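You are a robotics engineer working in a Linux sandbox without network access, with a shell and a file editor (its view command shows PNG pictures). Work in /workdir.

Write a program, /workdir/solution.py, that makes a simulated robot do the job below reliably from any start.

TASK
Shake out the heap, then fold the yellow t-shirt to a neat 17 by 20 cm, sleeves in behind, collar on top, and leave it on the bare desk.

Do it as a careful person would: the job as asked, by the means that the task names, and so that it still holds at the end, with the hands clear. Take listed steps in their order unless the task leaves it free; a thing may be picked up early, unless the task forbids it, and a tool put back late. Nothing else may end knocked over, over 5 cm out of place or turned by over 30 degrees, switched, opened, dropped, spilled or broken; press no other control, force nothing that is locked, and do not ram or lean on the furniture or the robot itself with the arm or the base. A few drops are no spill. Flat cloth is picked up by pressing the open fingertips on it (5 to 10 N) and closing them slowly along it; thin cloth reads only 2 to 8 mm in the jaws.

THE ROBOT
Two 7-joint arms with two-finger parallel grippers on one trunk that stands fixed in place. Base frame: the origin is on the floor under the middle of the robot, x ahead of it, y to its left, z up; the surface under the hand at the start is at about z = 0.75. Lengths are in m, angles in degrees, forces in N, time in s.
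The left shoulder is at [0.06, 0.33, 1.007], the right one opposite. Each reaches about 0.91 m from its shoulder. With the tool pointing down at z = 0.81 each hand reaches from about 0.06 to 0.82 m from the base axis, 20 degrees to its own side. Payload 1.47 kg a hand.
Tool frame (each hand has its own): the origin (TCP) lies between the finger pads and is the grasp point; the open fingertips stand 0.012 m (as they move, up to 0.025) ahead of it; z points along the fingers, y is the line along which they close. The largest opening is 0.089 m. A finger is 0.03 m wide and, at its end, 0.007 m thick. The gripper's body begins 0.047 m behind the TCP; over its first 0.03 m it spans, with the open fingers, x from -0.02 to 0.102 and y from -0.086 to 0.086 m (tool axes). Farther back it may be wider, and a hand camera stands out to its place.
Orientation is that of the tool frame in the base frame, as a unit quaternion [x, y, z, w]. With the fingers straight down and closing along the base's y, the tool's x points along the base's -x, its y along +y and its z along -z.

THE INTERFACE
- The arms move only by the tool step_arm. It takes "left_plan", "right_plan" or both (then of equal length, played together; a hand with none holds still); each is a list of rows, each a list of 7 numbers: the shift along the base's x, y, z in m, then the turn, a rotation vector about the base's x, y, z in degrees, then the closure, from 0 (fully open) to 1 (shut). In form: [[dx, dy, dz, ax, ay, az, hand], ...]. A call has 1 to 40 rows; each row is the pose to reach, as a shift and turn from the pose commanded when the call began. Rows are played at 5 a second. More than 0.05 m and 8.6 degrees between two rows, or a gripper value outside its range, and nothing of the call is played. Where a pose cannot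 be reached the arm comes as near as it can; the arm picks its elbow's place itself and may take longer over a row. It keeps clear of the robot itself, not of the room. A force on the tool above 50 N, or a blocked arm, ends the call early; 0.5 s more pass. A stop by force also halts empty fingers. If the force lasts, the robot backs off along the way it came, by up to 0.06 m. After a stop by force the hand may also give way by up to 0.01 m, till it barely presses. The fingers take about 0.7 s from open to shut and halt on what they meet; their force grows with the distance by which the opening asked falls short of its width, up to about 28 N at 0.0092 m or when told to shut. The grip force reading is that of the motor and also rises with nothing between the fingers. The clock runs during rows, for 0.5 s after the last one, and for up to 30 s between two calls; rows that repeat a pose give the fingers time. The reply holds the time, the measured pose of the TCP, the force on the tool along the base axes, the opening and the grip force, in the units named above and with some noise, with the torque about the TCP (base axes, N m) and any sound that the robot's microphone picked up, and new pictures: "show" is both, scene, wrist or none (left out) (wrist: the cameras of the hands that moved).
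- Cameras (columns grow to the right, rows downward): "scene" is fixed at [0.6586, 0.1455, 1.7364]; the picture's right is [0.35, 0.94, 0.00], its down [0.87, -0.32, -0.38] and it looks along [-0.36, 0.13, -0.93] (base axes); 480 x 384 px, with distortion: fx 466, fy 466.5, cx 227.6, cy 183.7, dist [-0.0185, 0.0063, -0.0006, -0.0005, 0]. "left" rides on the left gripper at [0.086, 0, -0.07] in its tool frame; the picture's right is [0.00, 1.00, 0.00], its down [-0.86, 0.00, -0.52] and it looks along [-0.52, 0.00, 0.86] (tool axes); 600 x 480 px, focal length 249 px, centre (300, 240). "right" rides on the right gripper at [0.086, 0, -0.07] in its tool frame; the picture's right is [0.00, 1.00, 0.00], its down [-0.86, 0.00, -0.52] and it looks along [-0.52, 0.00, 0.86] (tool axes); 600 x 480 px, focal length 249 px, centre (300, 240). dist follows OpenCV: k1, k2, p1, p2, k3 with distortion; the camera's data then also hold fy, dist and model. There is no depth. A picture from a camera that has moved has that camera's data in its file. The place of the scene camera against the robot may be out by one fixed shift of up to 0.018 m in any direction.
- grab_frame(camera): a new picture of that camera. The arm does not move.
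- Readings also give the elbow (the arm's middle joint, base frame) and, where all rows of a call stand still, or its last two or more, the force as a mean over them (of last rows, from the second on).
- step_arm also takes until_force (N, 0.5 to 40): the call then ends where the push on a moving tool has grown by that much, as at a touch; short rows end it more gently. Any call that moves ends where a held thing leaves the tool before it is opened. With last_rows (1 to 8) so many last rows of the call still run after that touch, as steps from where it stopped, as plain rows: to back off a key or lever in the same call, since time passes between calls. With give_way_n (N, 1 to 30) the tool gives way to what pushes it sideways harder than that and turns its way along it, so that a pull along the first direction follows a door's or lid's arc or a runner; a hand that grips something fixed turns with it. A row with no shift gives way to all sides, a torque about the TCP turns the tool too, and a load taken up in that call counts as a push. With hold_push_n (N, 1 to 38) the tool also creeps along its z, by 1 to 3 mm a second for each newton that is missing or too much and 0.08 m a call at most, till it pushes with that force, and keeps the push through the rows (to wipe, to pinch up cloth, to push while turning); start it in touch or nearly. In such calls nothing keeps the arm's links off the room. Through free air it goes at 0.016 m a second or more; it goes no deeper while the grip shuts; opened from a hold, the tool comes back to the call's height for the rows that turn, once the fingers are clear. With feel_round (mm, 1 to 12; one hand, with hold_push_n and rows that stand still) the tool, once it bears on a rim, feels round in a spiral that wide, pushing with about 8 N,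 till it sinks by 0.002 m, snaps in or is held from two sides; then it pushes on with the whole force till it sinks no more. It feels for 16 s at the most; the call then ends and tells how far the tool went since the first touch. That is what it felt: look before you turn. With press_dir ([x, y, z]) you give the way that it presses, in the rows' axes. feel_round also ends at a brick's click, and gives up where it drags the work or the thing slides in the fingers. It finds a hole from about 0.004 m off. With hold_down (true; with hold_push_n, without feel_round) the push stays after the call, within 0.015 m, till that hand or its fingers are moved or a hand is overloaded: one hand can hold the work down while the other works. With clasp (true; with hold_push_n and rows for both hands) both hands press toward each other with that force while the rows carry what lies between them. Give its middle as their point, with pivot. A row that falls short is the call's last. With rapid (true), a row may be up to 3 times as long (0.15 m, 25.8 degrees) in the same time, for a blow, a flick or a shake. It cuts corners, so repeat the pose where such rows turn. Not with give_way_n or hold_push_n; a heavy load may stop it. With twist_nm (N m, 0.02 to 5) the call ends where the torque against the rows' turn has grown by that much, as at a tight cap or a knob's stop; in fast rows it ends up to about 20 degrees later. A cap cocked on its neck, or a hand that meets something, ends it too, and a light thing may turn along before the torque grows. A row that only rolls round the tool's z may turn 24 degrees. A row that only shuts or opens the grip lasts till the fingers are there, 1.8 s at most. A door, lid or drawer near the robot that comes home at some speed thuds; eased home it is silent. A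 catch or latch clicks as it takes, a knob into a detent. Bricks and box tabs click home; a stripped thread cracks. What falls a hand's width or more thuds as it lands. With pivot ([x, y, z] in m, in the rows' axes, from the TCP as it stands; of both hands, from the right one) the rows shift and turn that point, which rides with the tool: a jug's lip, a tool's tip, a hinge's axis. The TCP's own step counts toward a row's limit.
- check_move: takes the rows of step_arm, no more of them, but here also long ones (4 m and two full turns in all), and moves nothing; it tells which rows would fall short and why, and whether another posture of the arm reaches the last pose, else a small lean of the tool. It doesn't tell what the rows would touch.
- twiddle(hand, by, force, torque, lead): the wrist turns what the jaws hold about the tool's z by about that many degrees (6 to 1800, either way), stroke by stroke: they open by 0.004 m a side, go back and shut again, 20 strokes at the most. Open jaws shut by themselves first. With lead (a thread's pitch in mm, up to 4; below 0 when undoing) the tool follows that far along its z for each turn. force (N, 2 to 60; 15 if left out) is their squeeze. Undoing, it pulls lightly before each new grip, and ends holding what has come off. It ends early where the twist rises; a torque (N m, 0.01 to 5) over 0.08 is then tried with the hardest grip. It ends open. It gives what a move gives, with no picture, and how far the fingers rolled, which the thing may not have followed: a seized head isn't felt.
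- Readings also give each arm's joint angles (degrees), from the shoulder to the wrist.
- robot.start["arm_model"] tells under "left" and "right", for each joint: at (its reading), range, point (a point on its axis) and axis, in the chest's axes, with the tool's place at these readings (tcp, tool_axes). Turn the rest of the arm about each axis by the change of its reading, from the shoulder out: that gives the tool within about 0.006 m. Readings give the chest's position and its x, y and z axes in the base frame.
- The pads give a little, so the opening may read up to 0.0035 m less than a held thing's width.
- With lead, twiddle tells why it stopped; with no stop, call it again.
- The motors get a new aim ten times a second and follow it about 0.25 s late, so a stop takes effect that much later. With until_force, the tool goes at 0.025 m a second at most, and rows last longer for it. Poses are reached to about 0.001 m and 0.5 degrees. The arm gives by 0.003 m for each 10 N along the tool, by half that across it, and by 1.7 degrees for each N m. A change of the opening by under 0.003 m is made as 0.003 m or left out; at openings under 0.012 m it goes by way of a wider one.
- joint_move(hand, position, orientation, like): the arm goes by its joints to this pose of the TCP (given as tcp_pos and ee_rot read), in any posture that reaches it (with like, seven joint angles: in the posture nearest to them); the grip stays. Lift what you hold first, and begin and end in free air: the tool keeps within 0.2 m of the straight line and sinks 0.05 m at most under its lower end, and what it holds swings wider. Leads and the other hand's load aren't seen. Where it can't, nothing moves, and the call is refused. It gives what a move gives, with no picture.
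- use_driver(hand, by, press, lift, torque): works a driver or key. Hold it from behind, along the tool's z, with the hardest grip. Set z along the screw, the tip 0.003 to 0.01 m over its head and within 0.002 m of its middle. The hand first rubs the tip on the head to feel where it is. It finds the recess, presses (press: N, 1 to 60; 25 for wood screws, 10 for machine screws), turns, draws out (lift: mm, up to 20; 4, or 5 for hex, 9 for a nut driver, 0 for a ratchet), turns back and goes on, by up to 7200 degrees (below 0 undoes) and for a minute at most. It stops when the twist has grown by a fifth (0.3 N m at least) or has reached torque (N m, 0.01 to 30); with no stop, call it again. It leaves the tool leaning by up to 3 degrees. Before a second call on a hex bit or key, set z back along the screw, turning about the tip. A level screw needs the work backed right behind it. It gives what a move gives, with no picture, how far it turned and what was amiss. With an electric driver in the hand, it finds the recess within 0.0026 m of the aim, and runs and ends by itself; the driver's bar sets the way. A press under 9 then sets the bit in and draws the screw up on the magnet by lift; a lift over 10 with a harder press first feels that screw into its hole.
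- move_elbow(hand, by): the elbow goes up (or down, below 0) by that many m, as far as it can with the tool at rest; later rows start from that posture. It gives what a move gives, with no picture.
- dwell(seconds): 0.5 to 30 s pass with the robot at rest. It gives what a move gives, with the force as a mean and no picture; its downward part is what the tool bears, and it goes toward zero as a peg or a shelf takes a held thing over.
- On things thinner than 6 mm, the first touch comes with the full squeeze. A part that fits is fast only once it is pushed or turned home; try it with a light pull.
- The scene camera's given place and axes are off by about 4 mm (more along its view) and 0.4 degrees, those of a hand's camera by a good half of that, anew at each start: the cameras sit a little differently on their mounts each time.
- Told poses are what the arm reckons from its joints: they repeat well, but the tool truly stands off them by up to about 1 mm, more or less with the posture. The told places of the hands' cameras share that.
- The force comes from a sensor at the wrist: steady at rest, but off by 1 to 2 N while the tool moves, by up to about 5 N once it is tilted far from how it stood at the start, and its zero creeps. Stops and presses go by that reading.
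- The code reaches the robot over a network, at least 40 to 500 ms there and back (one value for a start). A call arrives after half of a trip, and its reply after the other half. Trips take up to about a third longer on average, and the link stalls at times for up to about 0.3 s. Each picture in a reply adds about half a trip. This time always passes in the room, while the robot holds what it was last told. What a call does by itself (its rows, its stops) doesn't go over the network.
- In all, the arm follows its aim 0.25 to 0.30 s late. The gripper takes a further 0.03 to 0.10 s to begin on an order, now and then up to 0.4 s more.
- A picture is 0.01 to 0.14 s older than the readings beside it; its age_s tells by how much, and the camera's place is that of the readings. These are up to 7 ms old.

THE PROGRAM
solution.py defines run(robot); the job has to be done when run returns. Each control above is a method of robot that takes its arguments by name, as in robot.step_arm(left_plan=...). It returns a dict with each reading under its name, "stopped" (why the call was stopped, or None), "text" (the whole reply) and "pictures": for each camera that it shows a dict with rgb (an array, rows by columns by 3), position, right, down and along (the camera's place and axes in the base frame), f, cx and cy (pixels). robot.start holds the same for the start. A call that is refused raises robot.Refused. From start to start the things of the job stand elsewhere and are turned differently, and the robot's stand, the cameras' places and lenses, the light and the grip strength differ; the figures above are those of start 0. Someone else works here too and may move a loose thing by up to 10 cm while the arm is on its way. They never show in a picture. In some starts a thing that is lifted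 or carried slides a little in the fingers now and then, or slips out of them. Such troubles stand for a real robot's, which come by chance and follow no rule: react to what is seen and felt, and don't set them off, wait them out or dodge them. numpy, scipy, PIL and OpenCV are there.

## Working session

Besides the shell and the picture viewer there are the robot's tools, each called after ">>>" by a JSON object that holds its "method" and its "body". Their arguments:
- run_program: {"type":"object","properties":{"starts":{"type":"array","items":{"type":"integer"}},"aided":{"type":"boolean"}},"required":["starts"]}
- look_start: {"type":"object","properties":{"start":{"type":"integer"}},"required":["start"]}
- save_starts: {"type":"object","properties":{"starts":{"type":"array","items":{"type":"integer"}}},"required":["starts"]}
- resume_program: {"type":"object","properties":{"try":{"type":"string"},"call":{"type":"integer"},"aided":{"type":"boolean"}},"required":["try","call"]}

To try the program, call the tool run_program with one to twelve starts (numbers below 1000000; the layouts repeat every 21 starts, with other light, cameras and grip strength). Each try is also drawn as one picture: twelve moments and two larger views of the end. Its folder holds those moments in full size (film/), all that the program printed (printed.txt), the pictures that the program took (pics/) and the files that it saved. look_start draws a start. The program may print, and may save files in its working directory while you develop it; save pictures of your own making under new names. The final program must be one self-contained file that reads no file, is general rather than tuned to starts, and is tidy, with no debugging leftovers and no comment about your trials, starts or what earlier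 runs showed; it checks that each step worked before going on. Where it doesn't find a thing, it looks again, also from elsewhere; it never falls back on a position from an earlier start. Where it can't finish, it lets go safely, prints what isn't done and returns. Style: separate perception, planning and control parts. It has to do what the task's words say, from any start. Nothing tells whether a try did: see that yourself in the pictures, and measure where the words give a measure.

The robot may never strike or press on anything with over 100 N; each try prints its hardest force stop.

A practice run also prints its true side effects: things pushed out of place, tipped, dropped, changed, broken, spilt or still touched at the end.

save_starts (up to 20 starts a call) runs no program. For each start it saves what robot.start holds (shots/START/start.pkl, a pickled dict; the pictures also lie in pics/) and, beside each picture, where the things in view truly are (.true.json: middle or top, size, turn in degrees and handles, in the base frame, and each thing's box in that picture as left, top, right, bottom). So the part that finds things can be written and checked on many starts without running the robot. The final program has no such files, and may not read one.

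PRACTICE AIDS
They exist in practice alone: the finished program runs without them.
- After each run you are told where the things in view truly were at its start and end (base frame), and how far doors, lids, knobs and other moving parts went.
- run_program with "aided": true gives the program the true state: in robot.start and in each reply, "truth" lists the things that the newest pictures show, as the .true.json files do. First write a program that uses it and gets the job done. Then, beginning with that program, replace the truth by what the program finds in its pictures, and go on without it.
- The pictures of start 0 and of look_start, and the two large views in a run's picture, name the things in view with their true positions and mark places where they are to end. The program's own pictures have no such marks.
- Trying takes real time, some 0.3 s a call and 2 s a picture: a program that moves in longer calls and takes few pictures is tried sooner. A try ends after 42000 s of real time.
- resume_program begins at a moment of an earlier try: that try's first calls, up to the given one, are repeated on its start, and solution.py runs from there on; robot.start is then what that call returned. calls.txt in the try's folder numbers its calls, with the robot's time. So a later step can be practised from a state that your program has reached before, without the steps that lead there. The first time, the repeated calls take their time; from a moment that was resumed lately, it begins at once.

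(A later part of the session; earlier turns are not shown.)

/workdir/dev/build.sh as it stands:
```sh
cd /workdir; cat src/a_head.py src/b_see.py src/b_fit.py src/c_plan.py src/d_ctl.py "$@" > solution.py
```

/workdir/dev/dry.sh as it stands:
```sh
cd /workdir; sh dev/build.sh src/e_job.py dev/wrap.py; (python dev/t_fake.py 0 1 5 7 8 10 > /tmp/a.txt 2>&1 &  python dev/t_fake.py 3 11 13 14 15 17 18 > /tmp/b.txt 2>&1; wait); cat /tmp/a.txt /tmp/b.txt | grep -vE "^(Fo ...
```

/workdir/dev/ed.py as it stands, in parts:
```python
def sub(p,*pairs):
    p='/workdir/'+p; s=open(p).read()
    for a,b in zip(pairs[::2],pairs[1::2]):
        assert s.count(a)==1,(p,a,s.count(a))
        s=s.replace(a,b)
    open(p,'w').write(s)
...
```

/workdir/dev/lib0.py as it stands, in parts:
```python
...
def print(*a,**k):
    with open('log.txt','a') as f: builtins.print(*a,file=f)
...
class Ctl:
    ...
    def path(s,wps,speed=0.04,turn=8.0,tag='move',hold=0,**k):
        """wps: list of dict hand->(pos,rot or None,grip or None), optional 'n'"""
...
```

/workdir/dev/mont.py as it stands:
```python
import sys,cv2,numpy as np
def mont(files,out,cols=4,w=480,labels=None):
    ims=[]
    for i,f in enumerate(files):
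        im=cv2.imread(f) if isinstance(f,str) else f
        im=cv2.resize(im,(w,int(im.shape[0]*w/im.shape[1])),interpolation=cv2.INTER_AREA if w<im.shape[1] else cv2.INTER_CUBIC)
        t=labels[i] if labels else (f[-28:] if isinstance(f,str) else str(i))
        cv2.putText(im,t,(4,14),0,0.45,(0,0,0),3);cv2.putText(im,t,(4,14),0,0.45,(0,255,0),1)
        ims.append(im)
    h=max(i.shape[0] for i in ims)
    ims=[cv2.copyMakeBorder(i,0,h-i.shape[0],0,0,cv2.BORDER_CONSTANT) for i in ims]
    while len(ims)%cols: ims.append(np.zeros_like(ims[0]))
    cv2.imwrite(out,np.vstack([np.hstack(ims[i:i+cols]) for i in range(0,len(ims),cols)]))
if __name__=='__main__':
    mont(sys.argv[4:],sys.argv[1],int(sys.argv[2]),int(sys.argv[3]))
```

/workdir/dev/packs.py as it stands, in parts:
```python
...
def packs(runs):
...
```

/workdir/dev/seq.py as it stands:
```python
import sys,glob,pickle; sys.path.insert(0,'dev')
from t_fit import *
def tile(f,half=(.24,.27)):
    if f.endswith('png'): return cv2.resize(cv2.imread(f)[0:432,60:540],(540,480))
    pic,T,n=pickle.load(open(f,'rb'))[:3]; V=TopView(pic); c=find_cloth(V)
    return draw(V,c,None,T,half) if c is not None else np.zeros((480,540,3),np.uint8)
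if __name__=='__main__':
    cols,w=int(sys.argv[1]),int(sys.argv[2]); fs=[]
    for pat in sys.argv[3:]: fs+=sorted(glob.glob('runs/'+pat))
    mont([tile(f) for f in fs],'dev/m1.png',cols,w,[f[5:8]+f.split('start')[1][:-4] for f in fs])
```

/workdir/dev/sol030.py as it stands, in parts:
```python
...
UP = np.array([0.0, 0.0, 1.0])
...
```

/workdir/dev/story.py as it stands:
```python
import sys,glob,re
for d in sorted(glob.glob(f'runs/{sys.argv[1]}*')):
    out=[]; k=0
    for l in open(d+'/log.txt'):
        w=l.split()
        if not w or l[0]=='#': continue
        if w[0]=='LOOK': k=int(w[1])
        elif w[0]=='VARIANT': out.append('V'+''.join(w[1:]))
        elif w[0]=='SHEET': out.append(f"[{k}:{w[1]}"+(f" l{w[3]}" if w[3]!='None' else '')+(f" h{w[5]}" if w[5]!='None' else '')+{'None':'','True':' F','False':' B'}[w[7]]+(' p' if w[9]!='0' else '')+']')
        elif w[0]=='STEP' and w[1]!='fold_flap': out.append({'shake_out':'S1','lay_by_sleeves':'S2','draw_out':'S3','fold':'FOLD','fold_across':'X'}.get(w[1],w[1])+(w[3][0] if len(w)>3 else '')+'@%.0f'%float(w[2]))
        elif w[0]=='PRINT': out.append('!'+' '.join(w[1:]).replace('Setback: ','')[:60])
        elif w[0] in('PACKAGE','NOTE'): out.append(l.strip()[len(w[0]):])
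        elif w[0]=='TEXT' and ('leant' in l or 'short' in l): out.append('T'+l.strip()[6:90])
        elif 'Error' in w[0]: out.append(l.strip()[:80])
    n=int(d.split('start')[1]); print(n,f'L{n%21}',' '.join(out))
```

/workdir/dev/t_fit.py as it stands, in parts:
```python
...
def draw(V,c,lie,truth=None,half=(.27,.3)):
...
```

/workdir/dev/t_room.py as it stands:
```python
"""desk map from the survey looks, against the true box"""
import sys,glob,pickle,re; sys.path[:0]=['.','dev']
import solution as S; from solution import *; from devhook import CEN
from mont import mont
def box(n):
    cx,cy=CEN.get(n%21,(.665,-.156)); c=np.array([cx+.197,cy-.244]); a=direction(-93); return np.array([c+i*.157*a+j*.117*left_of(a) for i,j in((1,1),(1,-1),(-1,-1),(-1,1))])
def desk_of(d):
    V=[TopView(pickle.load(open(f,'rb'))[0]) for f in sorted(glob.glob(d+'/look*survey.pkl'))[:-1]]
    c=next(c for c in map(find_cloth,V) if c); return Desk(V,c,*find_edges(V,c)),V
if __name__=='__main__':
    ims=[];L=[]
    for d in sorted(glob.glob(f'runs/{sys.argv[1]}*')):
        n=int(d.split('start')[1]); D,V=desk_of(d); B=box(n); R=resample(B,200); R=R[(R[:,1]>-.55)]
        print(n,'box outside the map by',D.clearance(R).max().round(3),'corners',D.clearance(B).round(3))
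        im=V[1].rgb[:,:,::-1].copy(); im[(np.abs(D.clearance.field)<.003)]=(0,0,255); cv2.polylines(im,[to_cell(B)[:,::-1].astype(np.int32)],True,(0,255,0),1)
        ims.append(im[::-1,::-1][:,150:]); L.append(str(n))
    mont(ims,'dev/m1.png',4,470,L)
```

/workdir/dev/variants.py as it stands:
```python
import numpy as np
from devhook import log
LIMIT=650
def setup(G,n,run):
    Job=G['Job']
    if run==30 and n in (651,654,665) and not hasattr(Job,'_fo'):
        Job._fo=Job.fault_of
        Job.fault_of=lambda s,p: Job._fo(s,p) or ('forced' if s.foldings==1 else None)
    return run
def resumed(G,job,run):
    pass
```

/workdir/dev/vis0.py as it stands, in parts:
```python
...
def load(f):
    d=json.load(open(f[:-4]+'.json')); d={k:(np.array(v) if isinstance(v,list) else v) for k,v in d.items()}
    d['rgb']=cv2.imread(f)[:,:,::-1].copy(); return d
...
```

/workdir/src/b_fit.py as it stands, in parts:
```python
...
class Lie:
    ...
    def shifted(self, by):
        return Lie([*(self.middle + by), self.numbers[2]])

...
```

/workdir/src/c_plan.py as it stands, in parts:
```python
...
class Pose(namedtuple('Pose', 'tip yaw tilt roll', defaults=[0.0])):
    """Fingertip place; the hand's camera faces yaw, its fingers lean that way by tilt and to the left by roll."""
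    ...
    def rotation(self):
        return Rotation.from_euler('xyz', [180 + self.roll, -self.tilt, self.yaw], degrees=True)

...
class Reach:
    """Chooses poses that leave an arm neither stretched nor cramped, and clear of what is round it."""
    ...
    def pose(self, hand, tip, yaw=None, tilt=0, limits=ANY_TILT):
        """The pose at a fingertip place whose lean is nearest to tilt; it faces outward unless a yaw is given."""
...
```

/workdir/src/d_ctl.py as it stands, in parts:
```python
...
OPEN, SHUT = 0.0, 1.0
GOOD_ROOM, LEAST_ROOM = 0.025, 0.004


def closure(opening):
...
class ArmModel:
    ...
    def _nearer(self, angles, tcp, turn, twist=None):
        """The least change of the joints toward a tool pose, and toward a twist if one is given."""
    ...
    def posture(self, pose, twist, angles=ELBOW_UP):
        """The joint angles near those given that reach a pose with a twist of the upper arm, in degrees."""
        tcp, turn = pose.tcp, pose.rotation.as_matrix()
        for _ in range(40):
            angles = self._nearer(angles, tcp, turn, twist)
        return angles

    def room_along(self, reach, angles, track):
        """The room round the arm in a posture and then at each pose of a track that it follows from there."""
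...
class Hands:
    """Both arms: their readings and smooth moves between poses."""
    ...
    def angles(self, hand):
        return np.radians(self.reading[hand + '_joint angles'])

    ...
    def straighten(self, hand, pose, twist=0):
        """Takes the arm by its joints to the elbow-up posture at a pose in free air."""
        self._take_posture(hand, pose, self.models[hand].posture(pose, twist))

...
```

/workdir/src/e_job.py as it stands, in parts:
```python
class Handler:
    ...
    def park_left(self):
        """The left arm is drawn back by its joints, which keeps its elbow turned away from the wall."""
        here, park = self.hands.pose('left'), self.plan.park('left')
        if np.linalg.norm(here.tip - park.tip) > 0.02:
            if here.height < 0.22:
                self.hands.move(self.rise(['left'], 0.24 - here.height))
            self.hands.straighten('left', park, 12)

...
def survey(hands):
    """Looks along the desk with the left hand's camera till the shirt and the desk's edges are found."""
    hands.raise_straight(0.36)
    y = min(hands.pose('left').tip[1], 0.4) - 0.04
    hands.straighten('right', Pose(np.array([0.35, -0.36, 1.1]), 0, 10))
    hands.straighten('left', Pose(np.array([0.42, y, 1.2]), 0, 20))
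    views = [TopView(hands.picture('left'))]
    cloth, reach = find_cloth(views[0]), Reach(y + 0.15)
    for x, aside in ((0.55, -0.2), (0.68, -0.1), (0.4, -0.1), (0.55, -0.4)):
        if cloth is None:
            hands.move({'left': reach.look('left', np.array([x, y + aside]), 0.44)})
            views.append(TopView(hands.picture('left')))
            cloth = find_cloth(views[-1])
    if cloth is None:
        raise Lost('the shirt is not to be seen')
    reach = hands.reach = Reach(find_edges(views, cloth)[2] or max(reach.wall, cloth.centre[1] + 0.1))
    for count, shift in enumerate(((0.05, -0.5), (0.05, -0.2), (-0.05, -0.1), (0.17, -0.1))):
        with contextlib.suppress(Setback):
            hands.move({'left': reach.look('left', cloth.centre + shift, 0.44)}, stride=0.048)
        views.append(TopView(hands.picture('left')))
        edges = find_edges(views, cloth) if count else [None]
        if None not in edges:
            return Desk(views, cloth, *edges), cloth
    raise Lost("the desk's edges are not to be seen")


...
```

```bash
cd /workdir; ls shots | wc -l; cat > dev/t_start.py <<'E'
import sys,os; sys.path[:0]=['.','dev']
from t_room import *
R=[]
for n in sorted(map(int,os.listdir('shots'))):
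    st=pickle.load(open(f'shots/{n}/start.pkl','rb')); H=Hands(type('R',(),dict(start=st,Refused=Exception))); wall=CEN.get(n%21,(.665,-.156))[1]+.64; Rc=Reach(wall); m=H.models['left']; p=H.pose('left'); q=H.angles('left')
    tr=[p.shifted(UP*s*max(0,.36-p.height)) for s in np.linspace(0,1,6)]; r=m.room_along(Rc,q,tr)
    for t in tr:
        for _ in range(3): q=m._nearer(q,t.tcp,t.rotation.as_matrix())
    g=m.posture(Pose(np.array([.42,min(p.tip[1],.4)-.04,1.2]),0,20),0); j=[m.room_along(Rc,q+s*(g-q),[])[0] for s in np.linspace(0,1,20)]
    R.append((round(1e3*min(r.min(),min(j))),n,n%21,round(1e3*r[0]),round(1e3*r.min()),round(1e3*min(j)),int(np.argmin(j)),round(1e3*j[-1]),p.tip.round(2).tolist(),np.round(st['left_joint angles'][:3]).tolist()))
for r in sorted(R)[:14]: print(r)
E
python dev/t_start.py
```

```text
20
(4, 18, 18, 4, 4, 11, 0, 54, [0.4, 0.24, 1.07], [52.0, -28.0, -27.0])
(4, 19, 19, 19, 18, 4, 19, 4, [0.47, 0.25, 0.99], [28.0, -12.0, -16.0])
(6, 3, 3, 9, 6, 12, 9, 14, [0.43, 0.17, 0.97], [50.0, -14.0, -24.0])
(6, 6, 6, 7, 6, 11, 9, 14, [0.43, 0.17, 0.99], [51.0, -15.0, -24.0])
(8, 4, 4, 17, 17, 8, 19, 8, [0.42, 0.19, 1.0], [29.0, -18.0, -7.0])
(20, 9, 9, 20, 20, 20, 18, 20, [0.44, 0.15, 1.01], [49.0, -12.0, -21.0])
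(22, 12, 12, 30, 25, 22, 19, 22, [0.44, 0.14, 0.96], [47.0, -10.0, -19.0])
(25, 2, 2, 25, 25, 34, 0, 55, [0.41, 0.21, 1.04], [51.0, -23.0, -26.0])
(53, 10, 10, 53, 53, 57, 12, 58, [0.42, 0.19, 1.02], [39.0, -19.0, -15.0])
(56, 17, 17, 58, 56, 67, 1, 109, [0.45, 0.29, 0.97], [54.0, -22.0, -42.0])
(64, 15, 15, 65, 64, 73, 3, 109, [0.46, 0.28, 0.98], [54.0, -21.0, -42.0])
(72, 1, 1, 114, 114, 72, 19, 72, [0.47, 0.33, 1.02], [-57.0, -22.0, 48.0])
(78, 16, 16, 78, 78, 84, 0, 104, [0.4, 0.24, 1.04], [36.0, -27.0, -16.0])
(116, 14, 14, 116, 116, 117, 0, 182, [0.41, 0.43, 1.05], [-63.0, -30.0, 36.0])
```

```bash
cd /workdir; sed -i 's/1.2\]),0,20),0); j=/1.2]),0,20),15); j=/' dev/t_start.py; python dev/t_start.py | head -8 | cut -c1-40; PYTHONPATH=dev python - <<'E'
from ed import *
sub('src/e_job.py',"hands.straighten('left', Pose(np.array([0.42, y, 1.2]), 0, 20))","hands.straighten('left', Pose(np.array([0.42, y, 1.2]), 0, 20), ELBOW_IN)","straighten('left', park, 12)","straighten('left', park, ELBOW_IN)")
sub('src/d_ctl.py','GOOD_ROOM, LEAST_ROOM = 0.025, 0.004\n','GOOD_ROOM, LEAST_ROOM = 0.025, 0.004\nELBOW_IN = 13           # twist of the left upper arm that turns its elbow away from the wall\n')
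E
sed -i 's/^LIMIT=650/LIMIT=800/' dev/variants.py; sh dev/build.sh src/e_job.py dev/wrap.py; python dev/t_fake.py 3 | tail -1 | cut -c1-150
```

```text
(4, 18, 18, 4, 4, 11, 0, 98, [0.4, 0.24,
(6, 3, 3, 9, 6, 13, 2, 41, [0.43, 0.17, 
(6, 6, 6, 7, 6, 13, 2, 41, [0.43, 0.17, 
(17, 4, 4, 17, 17, 21, 0, 41, [0.42, 0.1
(18, 19, 19, 19, 18, 20, 4, 53, [0.47, 0
(20, 9, 9, 20, 20, 25, 5, 42, [0.44, 0.1
(25, 2, 2, 25, 25, 34, 0, 92, [0.41, 0.2
(25, 12, 12, 30, 25, 30, 6, 43, [0.44, 0
3 sim 820 cpu 24 [] retwists 6 (6, 0, '__init__/survey/raise_straight', -24) (26, 68, 'shake_out/lay', 14) (57, 18) (51, 30)
```

>>> {"method": "run_program", "body": {"starts": [672,673,675,677,679,680,682,683,685,686,689,690], "aided": true}}

```text
start 672: the program ran to its end; ended at 339 s after 156 calls; force stops 0; side effects: none; picture: runs/031_start672/film.png
truly, at the start (base frame, m): bare desk top [0.515, 0.094, 0.75], turned -90.0 degrees; yellow t-shirt middle [0.451, 0.559, 0.784], its own corners (two of the hem, then the upper outer ends) [[0.359, 0.514, 0.753], [0.451, 0.523, 0.751], [0.529, 0.497, 0.754], [0.404, 0.649, 0.751]], the middle of its top edge [0.539, 0.612, 0.761], 23% lying open
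truly, at the end (base frame, m): bare desk top [0.515, 0.094, 0.75], turned -90.0 degrees; yellow t-shirt middle [0.47, 0.323, 0.762], its own corners (two of the hem, then the upper outer ends) [[0.573, 0.383, 0.768], [0.562, 0.307, 0.772], [0.476, 0.366, 0.759], [0.492, 0.271, 0.765]], the middle of its top edge [0.545, 0.334, 0.758], 27% lying open; blue towel middle [0.437, -0.412, 0.771], its own corners [[0.443, -0.367, 0.753], [0.511, -0.479, 0.753], [0.442, -0.53, 0.758], [0.334, -0.327, 0.754]], 29% lying open
Folded to 16.8 by 20.3 cm.
Done: the shirt lies folded on the desk.

start 673: the program ran to its end; ended at 395 s after 183 calls; force stops 0; side effects: none; picture: runs/031_start673/film.png
truly, at the start (base frame, m): bare desk top [0.515, -0.106, 0.75], turned -90.0 degrees; yellow t-shirt middle [0.47, 0.403, 0.784], its own corners (two of the hem, then the upper outer ends) [[0.37, 0.383, 0.753], [0.462, 0.369, 0.751], [0.53, 0.324, 0.754], [0.448, 0.502, 0.751]], the middle of its top edge [0.569, 0.433, 0.761], 23% lying open
truly, at the end (base frame, m): bare desk top [0.515, -0.106, 0.75], turned -90.0 degrees; yellow t-shirt middle [0.589, 0.12, 0.762], its own corners (two of the hem, then the upper outer ends) [[0.689, 0.155, 0.76], [0.694, 0.088, 0.757], [0.594, 0.051, 0.76], [0.588, 0.141, 0.765]], the middle of its top edge [0.644, 0.131, 0.782], 27% lying open; blue towel middle [0.437, -0.612, 0.771], its own corners [[0.443, -0.567, 0.753], [0.511, -0.679, 0.753], [0.442, -0.73, 0.758], [0.334, -0.527, 0.754]], 29% lying open
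Folded to 16.4 by 19.4 cm.
Done: the shirt lies folded on the desk.

start 675: the program ran to its end; ended at 510 s after 234 calls; force stops 0; side effects: none; picture: runs/031_start675/film.png
truly, at the start (base frame, m): bare desk top [0.665, -0.156, 0.75], turned -90.0 degrees; yellow t-shirt middle [0.607, 0.289, 0.784], its own corners (two of the hem, then the upper outer ends) [[0.506, 0.295, 0.753], [0.59, 0.258, 0.751], [0.645, 0.197, 0.754], [0.611, 0.391, 0.751]], the middle of its top edge [0.711, 0.292, 0.761], 23% lying open
truly, at the end (base frame, m): bare desk top [0.665, -0.156, 0.75], turned -90.0 degrees; yellow t-shirt middle [0.659, 0.122, 0.763], its own corners (two of the hem, then the upper outer ends) [[0.749, 0.128, 0.765], [0.741, 0.107, 0.755], [0.704, 0.159, 0.764], [0.667, 0.093, 0.766]], the middle of its top edge [0.726, 0.12, 0.769], 24% lying open
Folded to 16.6 by 18.2 cm.
Done: the shirt lies folded on the desk.

start 677: the program ran to its end; ended at 368 s after 164 calls; force stops 0; side effects: none; picture: runs/031_start677/film.png
truly, at the start (base frame, m): bare desk top [0.465, 0.244, 0.75], turned -90.0 degrees; yellow t-shirt middle [0.404, 0.718, 0.784], its own corners (two of the hem, then the upper outer ends) [[0.315, 0.667, 0.753], [0.406, 0.683, 0.751], [0.485, 0.661, 0.754], [0.352, 0.805, 0.751]], the middle of its top edge [0.488, 0.777, 0.761], 23% lying open; white box middle [0.662, 0.0, 0.825], turned -93.0 degrees; blue towel middle [0.387, -0.262, 0.771], its own corners [[0.393, -0.217, 0.753], [0.461, -0.329, 0.753], [0.392, -0.38, 0.758], [0.284, -0.177, 0.754]], 29% lying open; thick USB cable middle [0.77, 0.216, 0.759]
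truly, at the end (base frame, m): bare desk top [0.465, 0.244, 0.75], turned -90.0 degrees; yellow t-shirt middle [0.425, 0.419, 0.762], its own corners (two of the hem, then the upper outer ends) [[0.529, 0.427, 0.762], [0.52, 0.377, 0.767], [0.451, 0.44, 0.759], [0.439, 0.362, 0.767]], the middle of its top edge [0.502, 0.405, 0.761], 26% lying open; blue towel middle [0.387, -0.262, 0.771], its own corners [[0.393, -0.217, 0.753], [0.461, -0.329, 0.753], [0.392, -0.38, 0.758], [0.284, -0.177, 0.754]], 29% lying open
Folded to 17.0 by 19.7 cm.
Done: the shirt lies folded on the desk.

start 679: the program ran to its end; ended at 301 s after 154 calls; force stops 0; side effects: none; picture: runs/031_start679/film.png
truly, at the start (base frame, m): bare desk top [0.615, 0.094, 0.75], turned -90.0 degrees; yellow t-shirt middle [0.559, 0.542, 0.784], its own corners (two of the hem, then the upper outer ends) [[0.473, 0.488, 0.753], [0.563, 0.507, 0.751], [0.643, 0.489, 0.754], [0.503, 0.626, 0.751]], the middle of its top edge [0.641, 0.604, 0.761], 23% lying open
truly, at the end (base frame, m): bare desk top [0.615, 0.094, 0.75], turned -90.0 degrees; yellow t-shirt middle [0.548, 0.287, 0.763], its own corners (two of the hem, then the upper outer ends) [[0.641, 0.297, 0.759], [0.641, 0.247, 0.76], [0.516, 0.239, 0.759], [0.541, 0.356, 0.759]], the middle of its top edge [0.629, 0.276, 0.76], 27% lying open; blue towel middle [0.537, -0.412, 0.771], its own corners [[0.543, -0.367, 0.753], [0.611, -0.479, 0.753], [0.542, -0.53, 0.758], [0.434, -0.327, 0.754]], 29% lying open
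Folded to 17.3 by 19.0 cm.
Done: the shirt lies folded on the desk.

start 680: the program ran to its end; ended at 852 s after 399 calls; force stops 0; side effects: none; picture: runs/031_start680/film.png
truly, at the start (base frame, m): bare desk top [0.415, 0.194, 0.75], turned -90.0 degrees; yellow t-shirt middle [0.302, 0.694, 0.784], its own corners (two of the hem, then the upper outer ends) [[0.204, 0.666, 0.753], [0.296, 0.659, 0.751], [0.368, 0.62, 0.754], [0.272, 0.791, 0.751]], the middle of its top edge [0.398, 0.731, 0.761], 23% lying open; white box middle [0.612, -0.05, 0.825], turned -93.0 degrees; thick USB cable middle [0.72, 0.166, 0.759]; camera base middle [0.784, 0.055, 0.76], turned -128.0 degrees; blue towel middle [0.337, -0.312, 0.771], its own corners [[0.343, -0.267, 0.753], [0.411, -0.379, 0.753], [0.342, -0.43, 0.758], [0.234, -0.227, 0.754]], 29% lying open; battery charger plug middle [0.789, 0.149, 0.755], turned 100.0 degrees
truly, at the end (base frame, m): bare desk top [0.415, 0.194, 0.75], turned -90.0 degrees; yellow t-shirt middle [0.443, 0.468, 0.762], its own corners (two of the hem, then the upper outer ends) [[0.535, 0.498, 0.761], [0.528, 0.428, 0.77], [0.489, 0.481, 0.755], [0.474, 0.433, 0.765]], the middle of its top edge [0.514, 0.442, 0.762], 26% lying open; blue towel middle [0.337, -0.312, 0.771], its own corners [[0.343, -0.267, 0.753], [0.411, -0.379, 0.753], [0.342, -0.43, 0.758], [0.234, -0.227, 0.754]], 29% lying open
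Folded to 18.8 by 19.1 cm.
time up

start 682: the program ran to its end; ended at 381 s after 169 calls; force stops 0; side effects: none; picture: runs/031_start682/film.png
truly, at the start (base frame, m): bare desk top [0.715, -0.106, 0.75], turned -90.0 degrees; yellow t-shirt middle [0.648, 0.309, 0.784], its own corners (two of the hem, then the upper outer ends) [[0.547, 0.292, 0.753], [0.638, 0.275, 0.751], [0.705, 0.228, 0.754], [0.628, 0.409, 0.751]], the middle of its top edge [0.747, 0.336, 0.761], 23% lying open
truly, at the end (base frame, m): bare desk top [0.715, -0.106, 0.75], turned -90.0 degrees; yellow t-shirt middle [0.633, 0.139, 0.763], its own corners (two of the hem, then the upper outer ends) [[0.746, 0.171, 0.762], [0.724, 0.108, 0.761], [0.661, 0.129, 0.757], [0.632, 0.146, 0.758]], the middle of its top edge [0.695, 0.145, 0.756], 28% lying open
Folded to 17.0 by 20.0 cm.
Done: the shirt lies folded on the desk.

start 683: the program ran to its end; ended at 497 s after 208 calls; force stops 0; side effects: none; picture: runs/031_start683/film.png
truly, at the start (base frame, m): bare desk top [0.515, 0.294, 0.75], turned -90.0 degrees; yellow t-shirt middle [0.433, 0.712, 0.784], its own corners (two of the hem, then the upper outer ends) [[0.35, 0.654, 0.753], [0.439, 0.677, 0.751], [0.52, 0.663, 0.754], [0.374, 0.794, 0.751]], the middle of its top edge [0.513, 0.778, 0.761], 23% lying open; white box middle [0.712, 0.05, 0.825], turned -93.0 degrees; blue towel middle [0.437, -0.212, 0.771], its own corners [[0.443, -0.167, 0.753], [0.511, -0.279, 0.753], [0.442, -0.33, 0.758], [0.334, -0.127, 0.754]], 29% lying open; camera base middle [0.884, 0.156, 0.76], turned -128.0 degrees; thick USB cable middle [0.82, 0.266, 0.759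]
truly, at the end (base frame, m): bare desk top [0.515, 0.294, 0.75], turned -90.0 degrees; yellow t-shirt middle [0.405, 0.465, 0.762], its own corners (two of the hem, then the upper outer ends) [[0.509, 0.512, 0.764], [0.508, 0.426, 0.763], [0.432, 0.422, 0.759], [0.4, 0.534, 0.759]], the middle of its top edge [0.469, 0.462, 0.756], 30% lying open; blue towel middle [0.437, -0.212, 0.771], its own corners [[0.443, -0.167, 0.753], [0.511, -0.279, 0.753], [0.442, -0.33, 0.758], [0.334, -0.127, 0.754]], 29% lying open
Folded to 18.1 by 20.1 cm.
Done: the shirt lies folded on the desk.

start 685: the program ran to its end; ended at 643 s after 290 calls; force stops 0; side effects: none; picture: runs/031_start685/film.png
truly, at the start (base frame, m): bare desk top [0.565, 0.144, 0.75], turned -90.0 degrees; yellow t-shirt middle [0.518, 0.594, 0.784], its own corners (two of the hem, then the upper outer ends) [[0.417, 0.602, 0.753], [0.5, 0.563, 0.751], [0.554, 0.501, 0.754], [0.524, 0.695, 0.751]], the middle of its top edge [0.621, 0.594, 0.761], 23% lying open; white box middle [0.762, -0.1, 0.825], turned -93.0 degrees
truly, at the end (base frame, m): bare desk top [0.565, 0.144, 0.75], turned -90.0 degrees; yellow t-shirt middle [0.501, 0.334, 0.761], its own corners (two of the hem, then the upper outer ends) [[0.591, 0.351, 0.76], [0.59, 0.308, 0.765], [0.53, 0.384, 0.76], [0.523, 0.298, 0.763]], the middle of its top edge [0.582, 0.329, 0.757], 26% lying open; blue towel middle [0.487, -0.362, 0.771], its own corners [[0.493, -0.317, 0.753], [0.561, -0.429, 0.753], [0.492, -0.48, 0.758], [0.384, -0.277, 0.754]], 29% lying open
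Folded to 17.0 by 19.2 cm.
Done: the shirt lies folded on the desk.

start 686: the program ran to its end; ended at 292 s after 147 calls; force stops 0; side effects: none; picture: runs/031_start686/film.png
truly, at the start (base frame, m): bare desk top [0.515, -0.006, 0.75], turned -90.0 degrees; yellow t-shirt middle [0.468, 0.454, 0.784], its own corners (two of the hem, then the upper outer ends) [[0.377, 0.409, 0.753], [0.468, 0.418, 0.751], [0.546, 0.392, 0.754], [0.421, 0.544, 0.751]], the middle of its top edge [0.556, 0.508, 0.761], 23% lying open; white box middle [0.712, -0.25, 0.825], turned -93.0 degrees; thick USB cable middle [0.82, -0.034, 0.759]
truly, at the end (base frame, m): bare desk top [0.515, -0.006, 0.75], turned -90.0 degrees; yellow t-shirt middle [0.543, 0.3, 0.761], its own corners (two of the hem, then the upper outer ends) [[0.638, 0.327, 0.761], [0.639, 0.275, 0.765], [0.548, 0.345, 0.759], [0.562, 0.241, 0.764]], the middle of its top edge [0.624, 0.311, 0.757], 27% lying open; blue towel middle [0.437, -0.512, 0.771], its own corners [[0.443, -0.467, 0.753], [0.511, -0.579, 0.753], [0.442, -0.63, 0.758], [0.334, -0.427, 0.754]], 29% lying open
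Folded to 16.4 by 19.1 cm.
Done: the shirt lies folded on the desk.

start 689: the program ran to its end; ended at 346 s after 153 calls; force stops 0; side effects: none; picture: runs/031_start689/film.png
truly, at the start (base frame, m): bare desk top [0.665, -0.056, 0.75], turned -90.0 degrees; yellow t-shirt middle [0.616, 0.407, 0.784], its own corners (two of the hem, then the upper outer ends) [[0.523, 0.363, 0.753], [0.615, 0.372, 0.751], [0.693, 0.344, 0.754], [0.57, 0.498, 0.751]], the middle of its top edge [0.705, 0.459, 0.761], 23% lying open
truly, at the end (base frame, m): bare desk top [0.665, -0.056, 0.75], turned -90.0 degrees; yellow t-shirt middle [0.617, 0.206, 0.763], its own corners (two of the hem, then the upper outer ends) [[0.725, 0.218, 0.764], [0.72, 0.168, 0.764], [0.615, 0.244, 0.765], [0.621, 0.166, 0.763]], the middle of its top edge [0.688, 0.188, 0.764], 26% lying open
Folded to 16.2 by 20.1 cm.
Done: the shirt lies folded on the desk.

start 690: the program ran to its end; ended at 336 s after 150 calls; force stops 0; side effects: none; picture: runs/031_start690/film.png
truly, at the start (base frame, m): bare desk top [0.565, -0.106, 0.75], turned -90.0 degrees; yellow t-shirt middle [0.55, 0.36, 0.784], its own corners (two of the hem, then the upper outer ends) [[0.459, 0.314, 0.753], [0.551, 0.324, 0.751], [0.629, 0.299, 0.754], [0.502, 0.449, 0.751]], the middle of its top edge [0.638, 0.414, 0.761], 23% lying open; white box middle [0.762, -0.35, 0.825], turned -93.0 degrees
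truly, at the end (base frame, m): bare desk top [0.565, -0.106, 0.75], turned -90.0 degrees; yellow t-shirt middle [0.6, 0.171, 0.762], its own corners (two of the hem, then the upper outer ends) [[0.701, 0.199, 0.767], [0.69, 0.119, 0.76], [0.606, 0.108, 0.76], [0.639, 0.156, 0.759]], the middle of its top edge [0.675, 0.163, 0.756], 27% lying open; blue towel middle [0.487, -0.612, 0.771], its own corners [[0.493, -0.567, 0.753], [0.561, -0.679, 0.753], [0.492, -0.73, 0.758], [0.384, -0.527, 0.754]], 29% lying open
Folded to 17.6 by 19.5 cm.
Done: the shirt lies folded on the desk.
```

```bash
cd /workdir; python dev/story.py 031 | cut -c1-700; grep -h "TEXT" runs/031*/log.txt | sed -E 's/[0-9.]+/N/g' | cut -c1-130 | sort | uniq -c | sort -rn | head; python dev/t_clear.py 031 | cut -c1-160; cat > dev/finals.py <<'E'
"""first and last looks at each package"""
import sys; sys.path[:0]=['.','dev']
from packs import *
P=list(packs(sys.argv[1])); ims=[];L=[]
for i,(name,c,T) in enumerate(P):
    ims.append(cv2.resize(draw(c.view,c,None,T,(.125,.125)),None,fx=2,fy=2,interpolation=cv2.INTER_CUBIC)); L.append(name[4:]+' n%d t%d'%(1e3*T['neck'][2]-750,1e3*T['top_z']-750))
w=int(sys.argv[2]); mont(ims,'dev/m1.png',min(len(ims),1900//w),w,L)
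E
python dev/finals.py 031 235
```

```text
672 L0 V31 [4:a26 p] S1l@22 [6:a85 l3.6 F p] S2@85 [7:a90 l7.9 h0.9 B] S3@123 [8:a119 l4.7 h3.0] FOLD@158  edges -82/73 -80/76 -80/82 -77/82 -79/81 -84/84 -84/80 X@255  leng=0.203 widt=0.168 full=0.923 coll=1.000 !Folded to 16.8 by 20.3 cm. !Done: the shirt lies folded on the desk.
673 L1 V31 [4:a24 p] S1l@25 [6:a89 l6.7 h2.4 F p] S1l@87 [8:a67 l4.9 F] S2@156 [9:a84 h2.3] S3@199 [10:a108 l7.7 h4.0] FOLD@233  edges -79/73 -75/71 -73/74 -73/78 -74/77 -74/73 -78/71 X@315  leng=0.194 widt=0.164 full=0.933 coll=1.000 !Folded to 16.4 by 19.4 cm. !Done: the shirt lies folded on the desk.
675 L3 V31 [4:a25 p] S1l@25 [6:a86 l6.0 h1.1] S3@86 [7:a112 l6.5 h3.4 F p] S1l@118 [10:a74 l4.0 F] S2@214 [11:a87 l6.9 h3.5] S3@251 [12:a109 h4.0] S3@283 [13:a108 l7.6 h4.1] S2@313 [14:a114 l7.1 h1.7 B] FOLD@348  edges -66/56 -70/66 -72/74 -72/76 -75/77 -79/75 -81/83 X@431  leng=0.182 widt=0.166 full=0.873 coll=1.000 !Folded to 16.6 by 18.2 cm. !Done: the shirt lies folded on the desk.
677 L5 V31 [4:a26 p] S1l@24 [6:a82 l5.2 F p] S2@95 [7:a96 l4.8 h2.1 B] S3@137 [8:a119 l5.5 h4.4] FOLD@174  edges -80/70 -72/76 -77/75 -81/80 -82/80 -79/81 -79/79 X@264  leng=0.197 widt=0.170 full=0.940 coll=1.000 !Folded to 17.0 by 19.7 cm. !Done: the shirt lies folded on the desk.
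679 L7 V31 [4:a26 p] S1l@20 [6:a76 l5.2 F p] S2@80 [7:a87 l4.1 h1.5 B] S3@115 [8:a116 l4.7 h3.7] FOLD@144  edges -82/76 -78/80 -81/83 -83/86 -84/84 -83/83 -83/81 X@216  leng=0.190 widt=0.173 full=0.936 coll=1.000 !Folded to 17.3 by 19.0 cm. !Done: the shirt lies folded on the desk.
680 L8 V31 [4:a26 p] S1l@24 [6:a93 l6.6 h3.5 F p] S1l@92 [8:a93 l5.1 h2.5] S3@152 [9:a101] S1l@193 [11:a53] S1l@253 [13:a57] S1l@316 [15:a61] S1l@376 [17:a61 l9.1 F] S1l@434 [19:a75 l5.3] S2@496 [20:a82 l6.6 h3.9 F] S1l@538 [22:a85 l5.1 F p] S2@602 [23:a93 l5.4 h1.3 B] S3@639 [24:a109 h2.2] S3@672 [25:a111 l7.7 h2.2] FOLD@704  edges -91/75 -74/80 -80/84 -78/78 -75/77 -83/83 -93/86 X@779  leng=0.191 widt=0.188 full=0.843 coll=1.000 !Folded to 18.8 by 19.1 cm. [33:a30 p]
682 L10 V31 [4:a25 p] S1l@30 [7:a77 l5.7 F p] S2@133 [8:a88 l4.7 h2.1] S3@173 [9:a109 l6.1 h4.4] FOLD@208  edges -83/77 -80/76 -73/81 -80/80 -83/82 -82/81 -84/84 X@290  leng=0.200 widt=0.170 full=0.928 coll=1.000 !Folded to 17.0 by 20.0 cm. !Done: the shirt lies folded on the desk.
683 L11 V31 [4:a26 p] S1l@26 [6:a81 l6.1 F p] S2@102 [7:a89 l8.5 h1.3 B] S3@142 [8:a111 l7.5 h3.8] S3@181 [9:a106 h4.9] FOLD@220  edges -90/86 -83/87 -87/85 -90/88 -89/90 -88/87 -88/88 X@394  leng=0.201 widt=0.181 full=0.916 coll=1.000 !Folded to 18.1 by 20.1 cm. !Done: the shirt lies folded on the desk.
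685 L13 V31 [4:a25 p] S1l@22 [6:a106 h4.0 p] S1l@84 [8:a74 l5.7] S2@143 [9:a104 h2.0] S3@192 [10:a107 h2.4] S3@228 [11:a105 h3.1] S2@258 [12:a96 l6.8 h2.1] S3@296 [13:a98 h3.8] S3@326 [14:a100 h1.4] S1l@362 [16:a74 l4.1 F] S2@426 [17:a85 l6.5 h1.4 B] S3@463 [18:a116 l5.7 h2.2] FOLD@493  edges -85/72 -81/78 -81/82 -79/86 -76/82 -80/81 -92/81 X@568  leng=0.192 widt=0.170 full=0.922 coll=1.000 !Folded to 17.0 by 19.2 cm. !Done: the shirt lies folded on the desk.
686 L14 V31 [4:a25 p] S1l@23 [6:a76 l4.8 B p] S2@82 [7:a85 l5.7 h1.2 B] S3@117 [8:a118 l5.1 h3.7] FOLD@146  edges -86/71 -75/77 -77/82 -76/79 -75/79 -79/79 -80/75 X@218  leng=0.191 widt=0.164 full=0.924 coll=1.000 !Folded to 16.4 by 19.1 cm. !Done: the shirt lies folded on the desk.
689 L17 V31 [4:a25 p] S1l@26 [6:a81 l6.1 F p] S2@91 [7:a87 l6.4 h2.4] S3@132 [8:a116 l6.6 h3.3 B] FOLD@163  edges -85/69 -67/71 -70/74 -73/75 -76/74 -77/78 -79/77 X@245  leng=0.201 widt=0.162 full=0.884 coll=1.000 !Folded to 16.2 by 20.1 cm. !Done: the shirt lies folded on the desk.
690 L18 V31 [4:a25 p] S1l@27 [6:a85 l3.8 F p] S2@90 [7:a92 l5.0 h1.5 B] S3@130 [8:a111 l6.1 h5.3] FOLD@161  edges -90/74 -83/77 -70/78 -69/83 -76/82 -87/81 -94/82 X@251  leng=0.195 widt=0.176 full=0.879 coll=1.000 !Folded to 17.6 by 19.5 cm. !Done: the shirt lies folded on the desk.
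031 672 0 Lbox:129,186 Lwall:68,22,hand fore:77,150,run,4,32 hand:98,150,run,4,32 plate:39,150,run,4,32
031 673 1 Lbox:115,257 Lwall:66,25,hand fore:153,227,draw_out,3,0 hand:97,229,draw_out,3,2 plate:111,340,lay_over,-16,20
031 675 3 Lbox:168,376 Lwall:53,459,plate fore:126,456,lay_over,25,47 hand:34,175,run,11,3 plate:89,112,draw_out,9,32
031 677 5 Lbox:64,246 Lwall:59,26,hand fore:58,148,move,-5,43 hand:27,169,draw_out,-25,40 plate:27,157,run,-17,43
031 679 7 Lbox:71,207 Lwall:95,20,hand fore:86,137,run,6,42 hand:34,49,pinch,8,2 plate:53,137,run,6,42
031 680 8 Lbox:66,440 Lwall:67,27,hand fore:12,697,draw_out,-11,50 hand:26,171,run,-1,0 plate:16,182,run,-34,48
031 682 10 Lbox:153,272 Lwall:72,121,plate fore:159,202,draw_out,9,40 hand:37,90,run,10,1 plate:117,202,draw_out,9,40
031 683 11 Lbox:82,378 Lwall:116,28,hand fore:85,202,run,1,47 hand:10,213,draw_out,-13,48 plate:42,163,run,11,45
031 685 13 Lbox:14,93 Lwall:92,22,hand fore:58,210,run,6,43 hand:27,302,pinch,7,24 plate:23,210,run,6,43
031 686 14 Lbox:170,171 Lwall:41,150,hand fore:76,240,lay_over,36,55 hand:74,240,lay_over,36,55 plate:46,240,lay_over,36,55
031 689 17 Lbox:138,191 Lwall:84,26,hand fore:120,157,draw_out,9,40 hand:61,55,pinch,15,7 plate:79,157,draw_out,9,40
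031 690 18 Lbox:161,231 Lwall:45,27,plate fore:157,155,draw_out,0,20 hand:71,56,pinch,18,1 plate:113,155,draw_out,0,20
```

View /workdir/dev/m1.png

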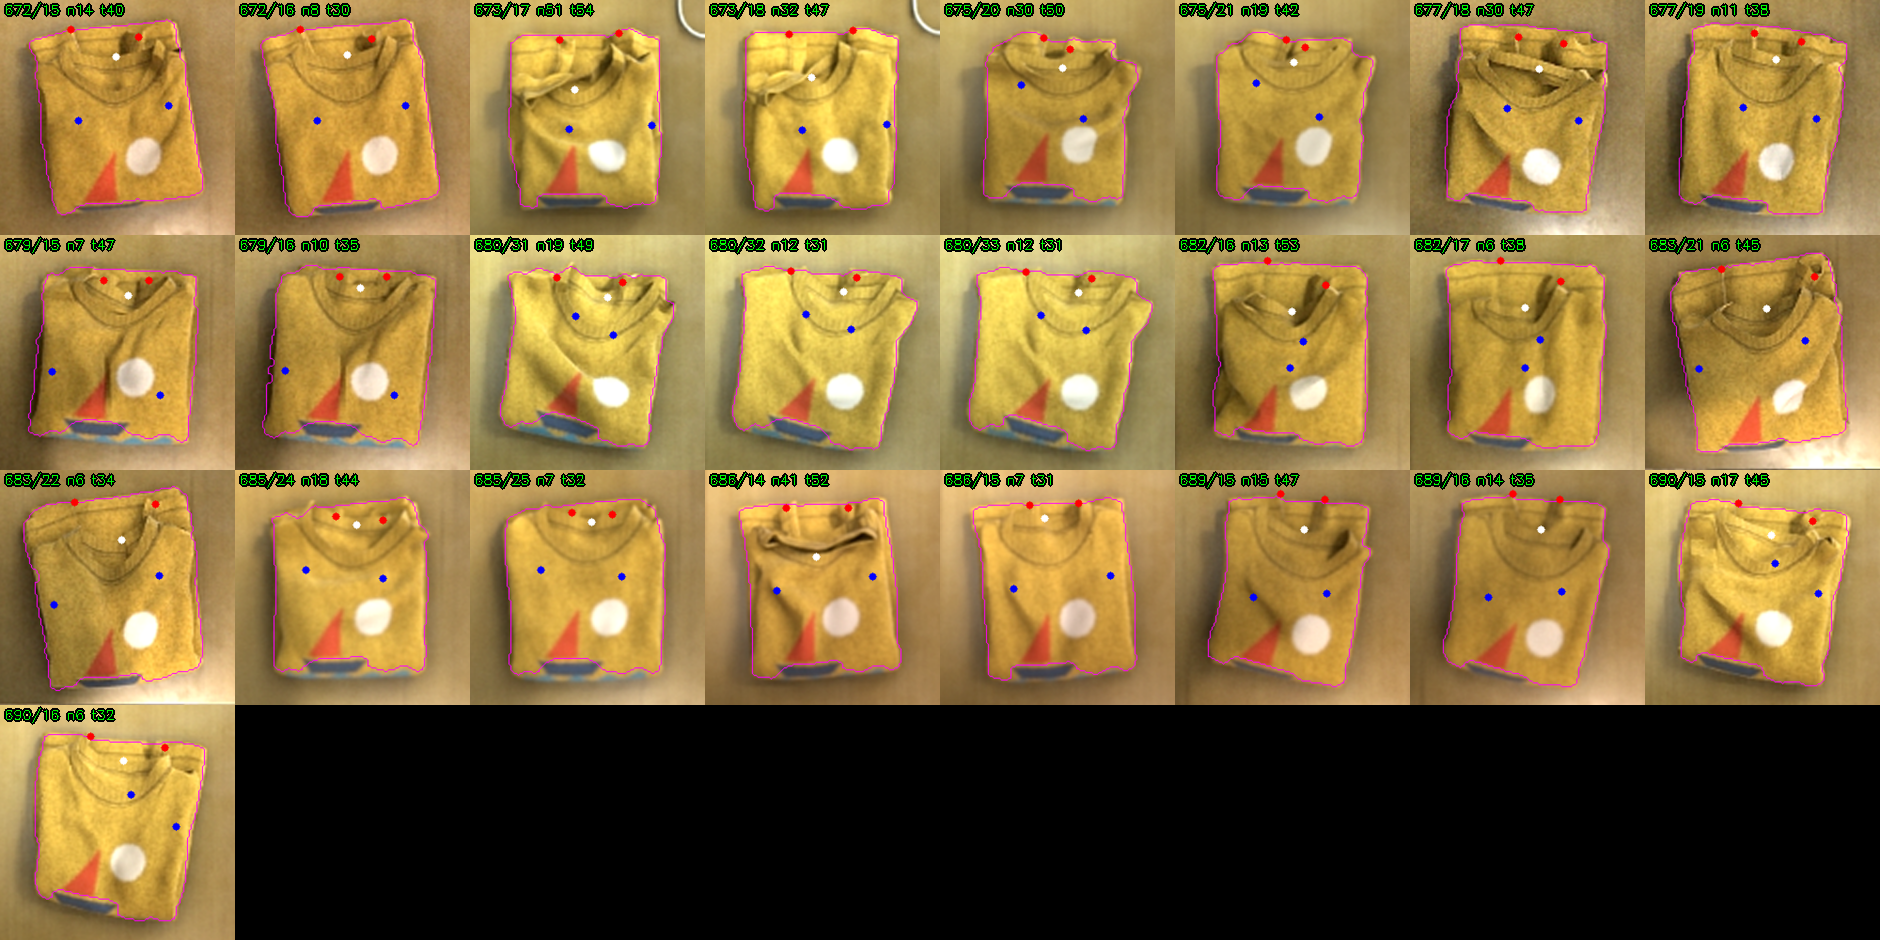

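```bash
cd /workdir; python dev/seq.py 8 236 '031_start680/look0[6-9]*' '031_start680/look1*' '031_start680/look2[0-5]*' '031_start685/look0[689]*' '031_start685/look1[0-4]*' '031_start675/look1[1-4]*'
```

```text
(no output)
```

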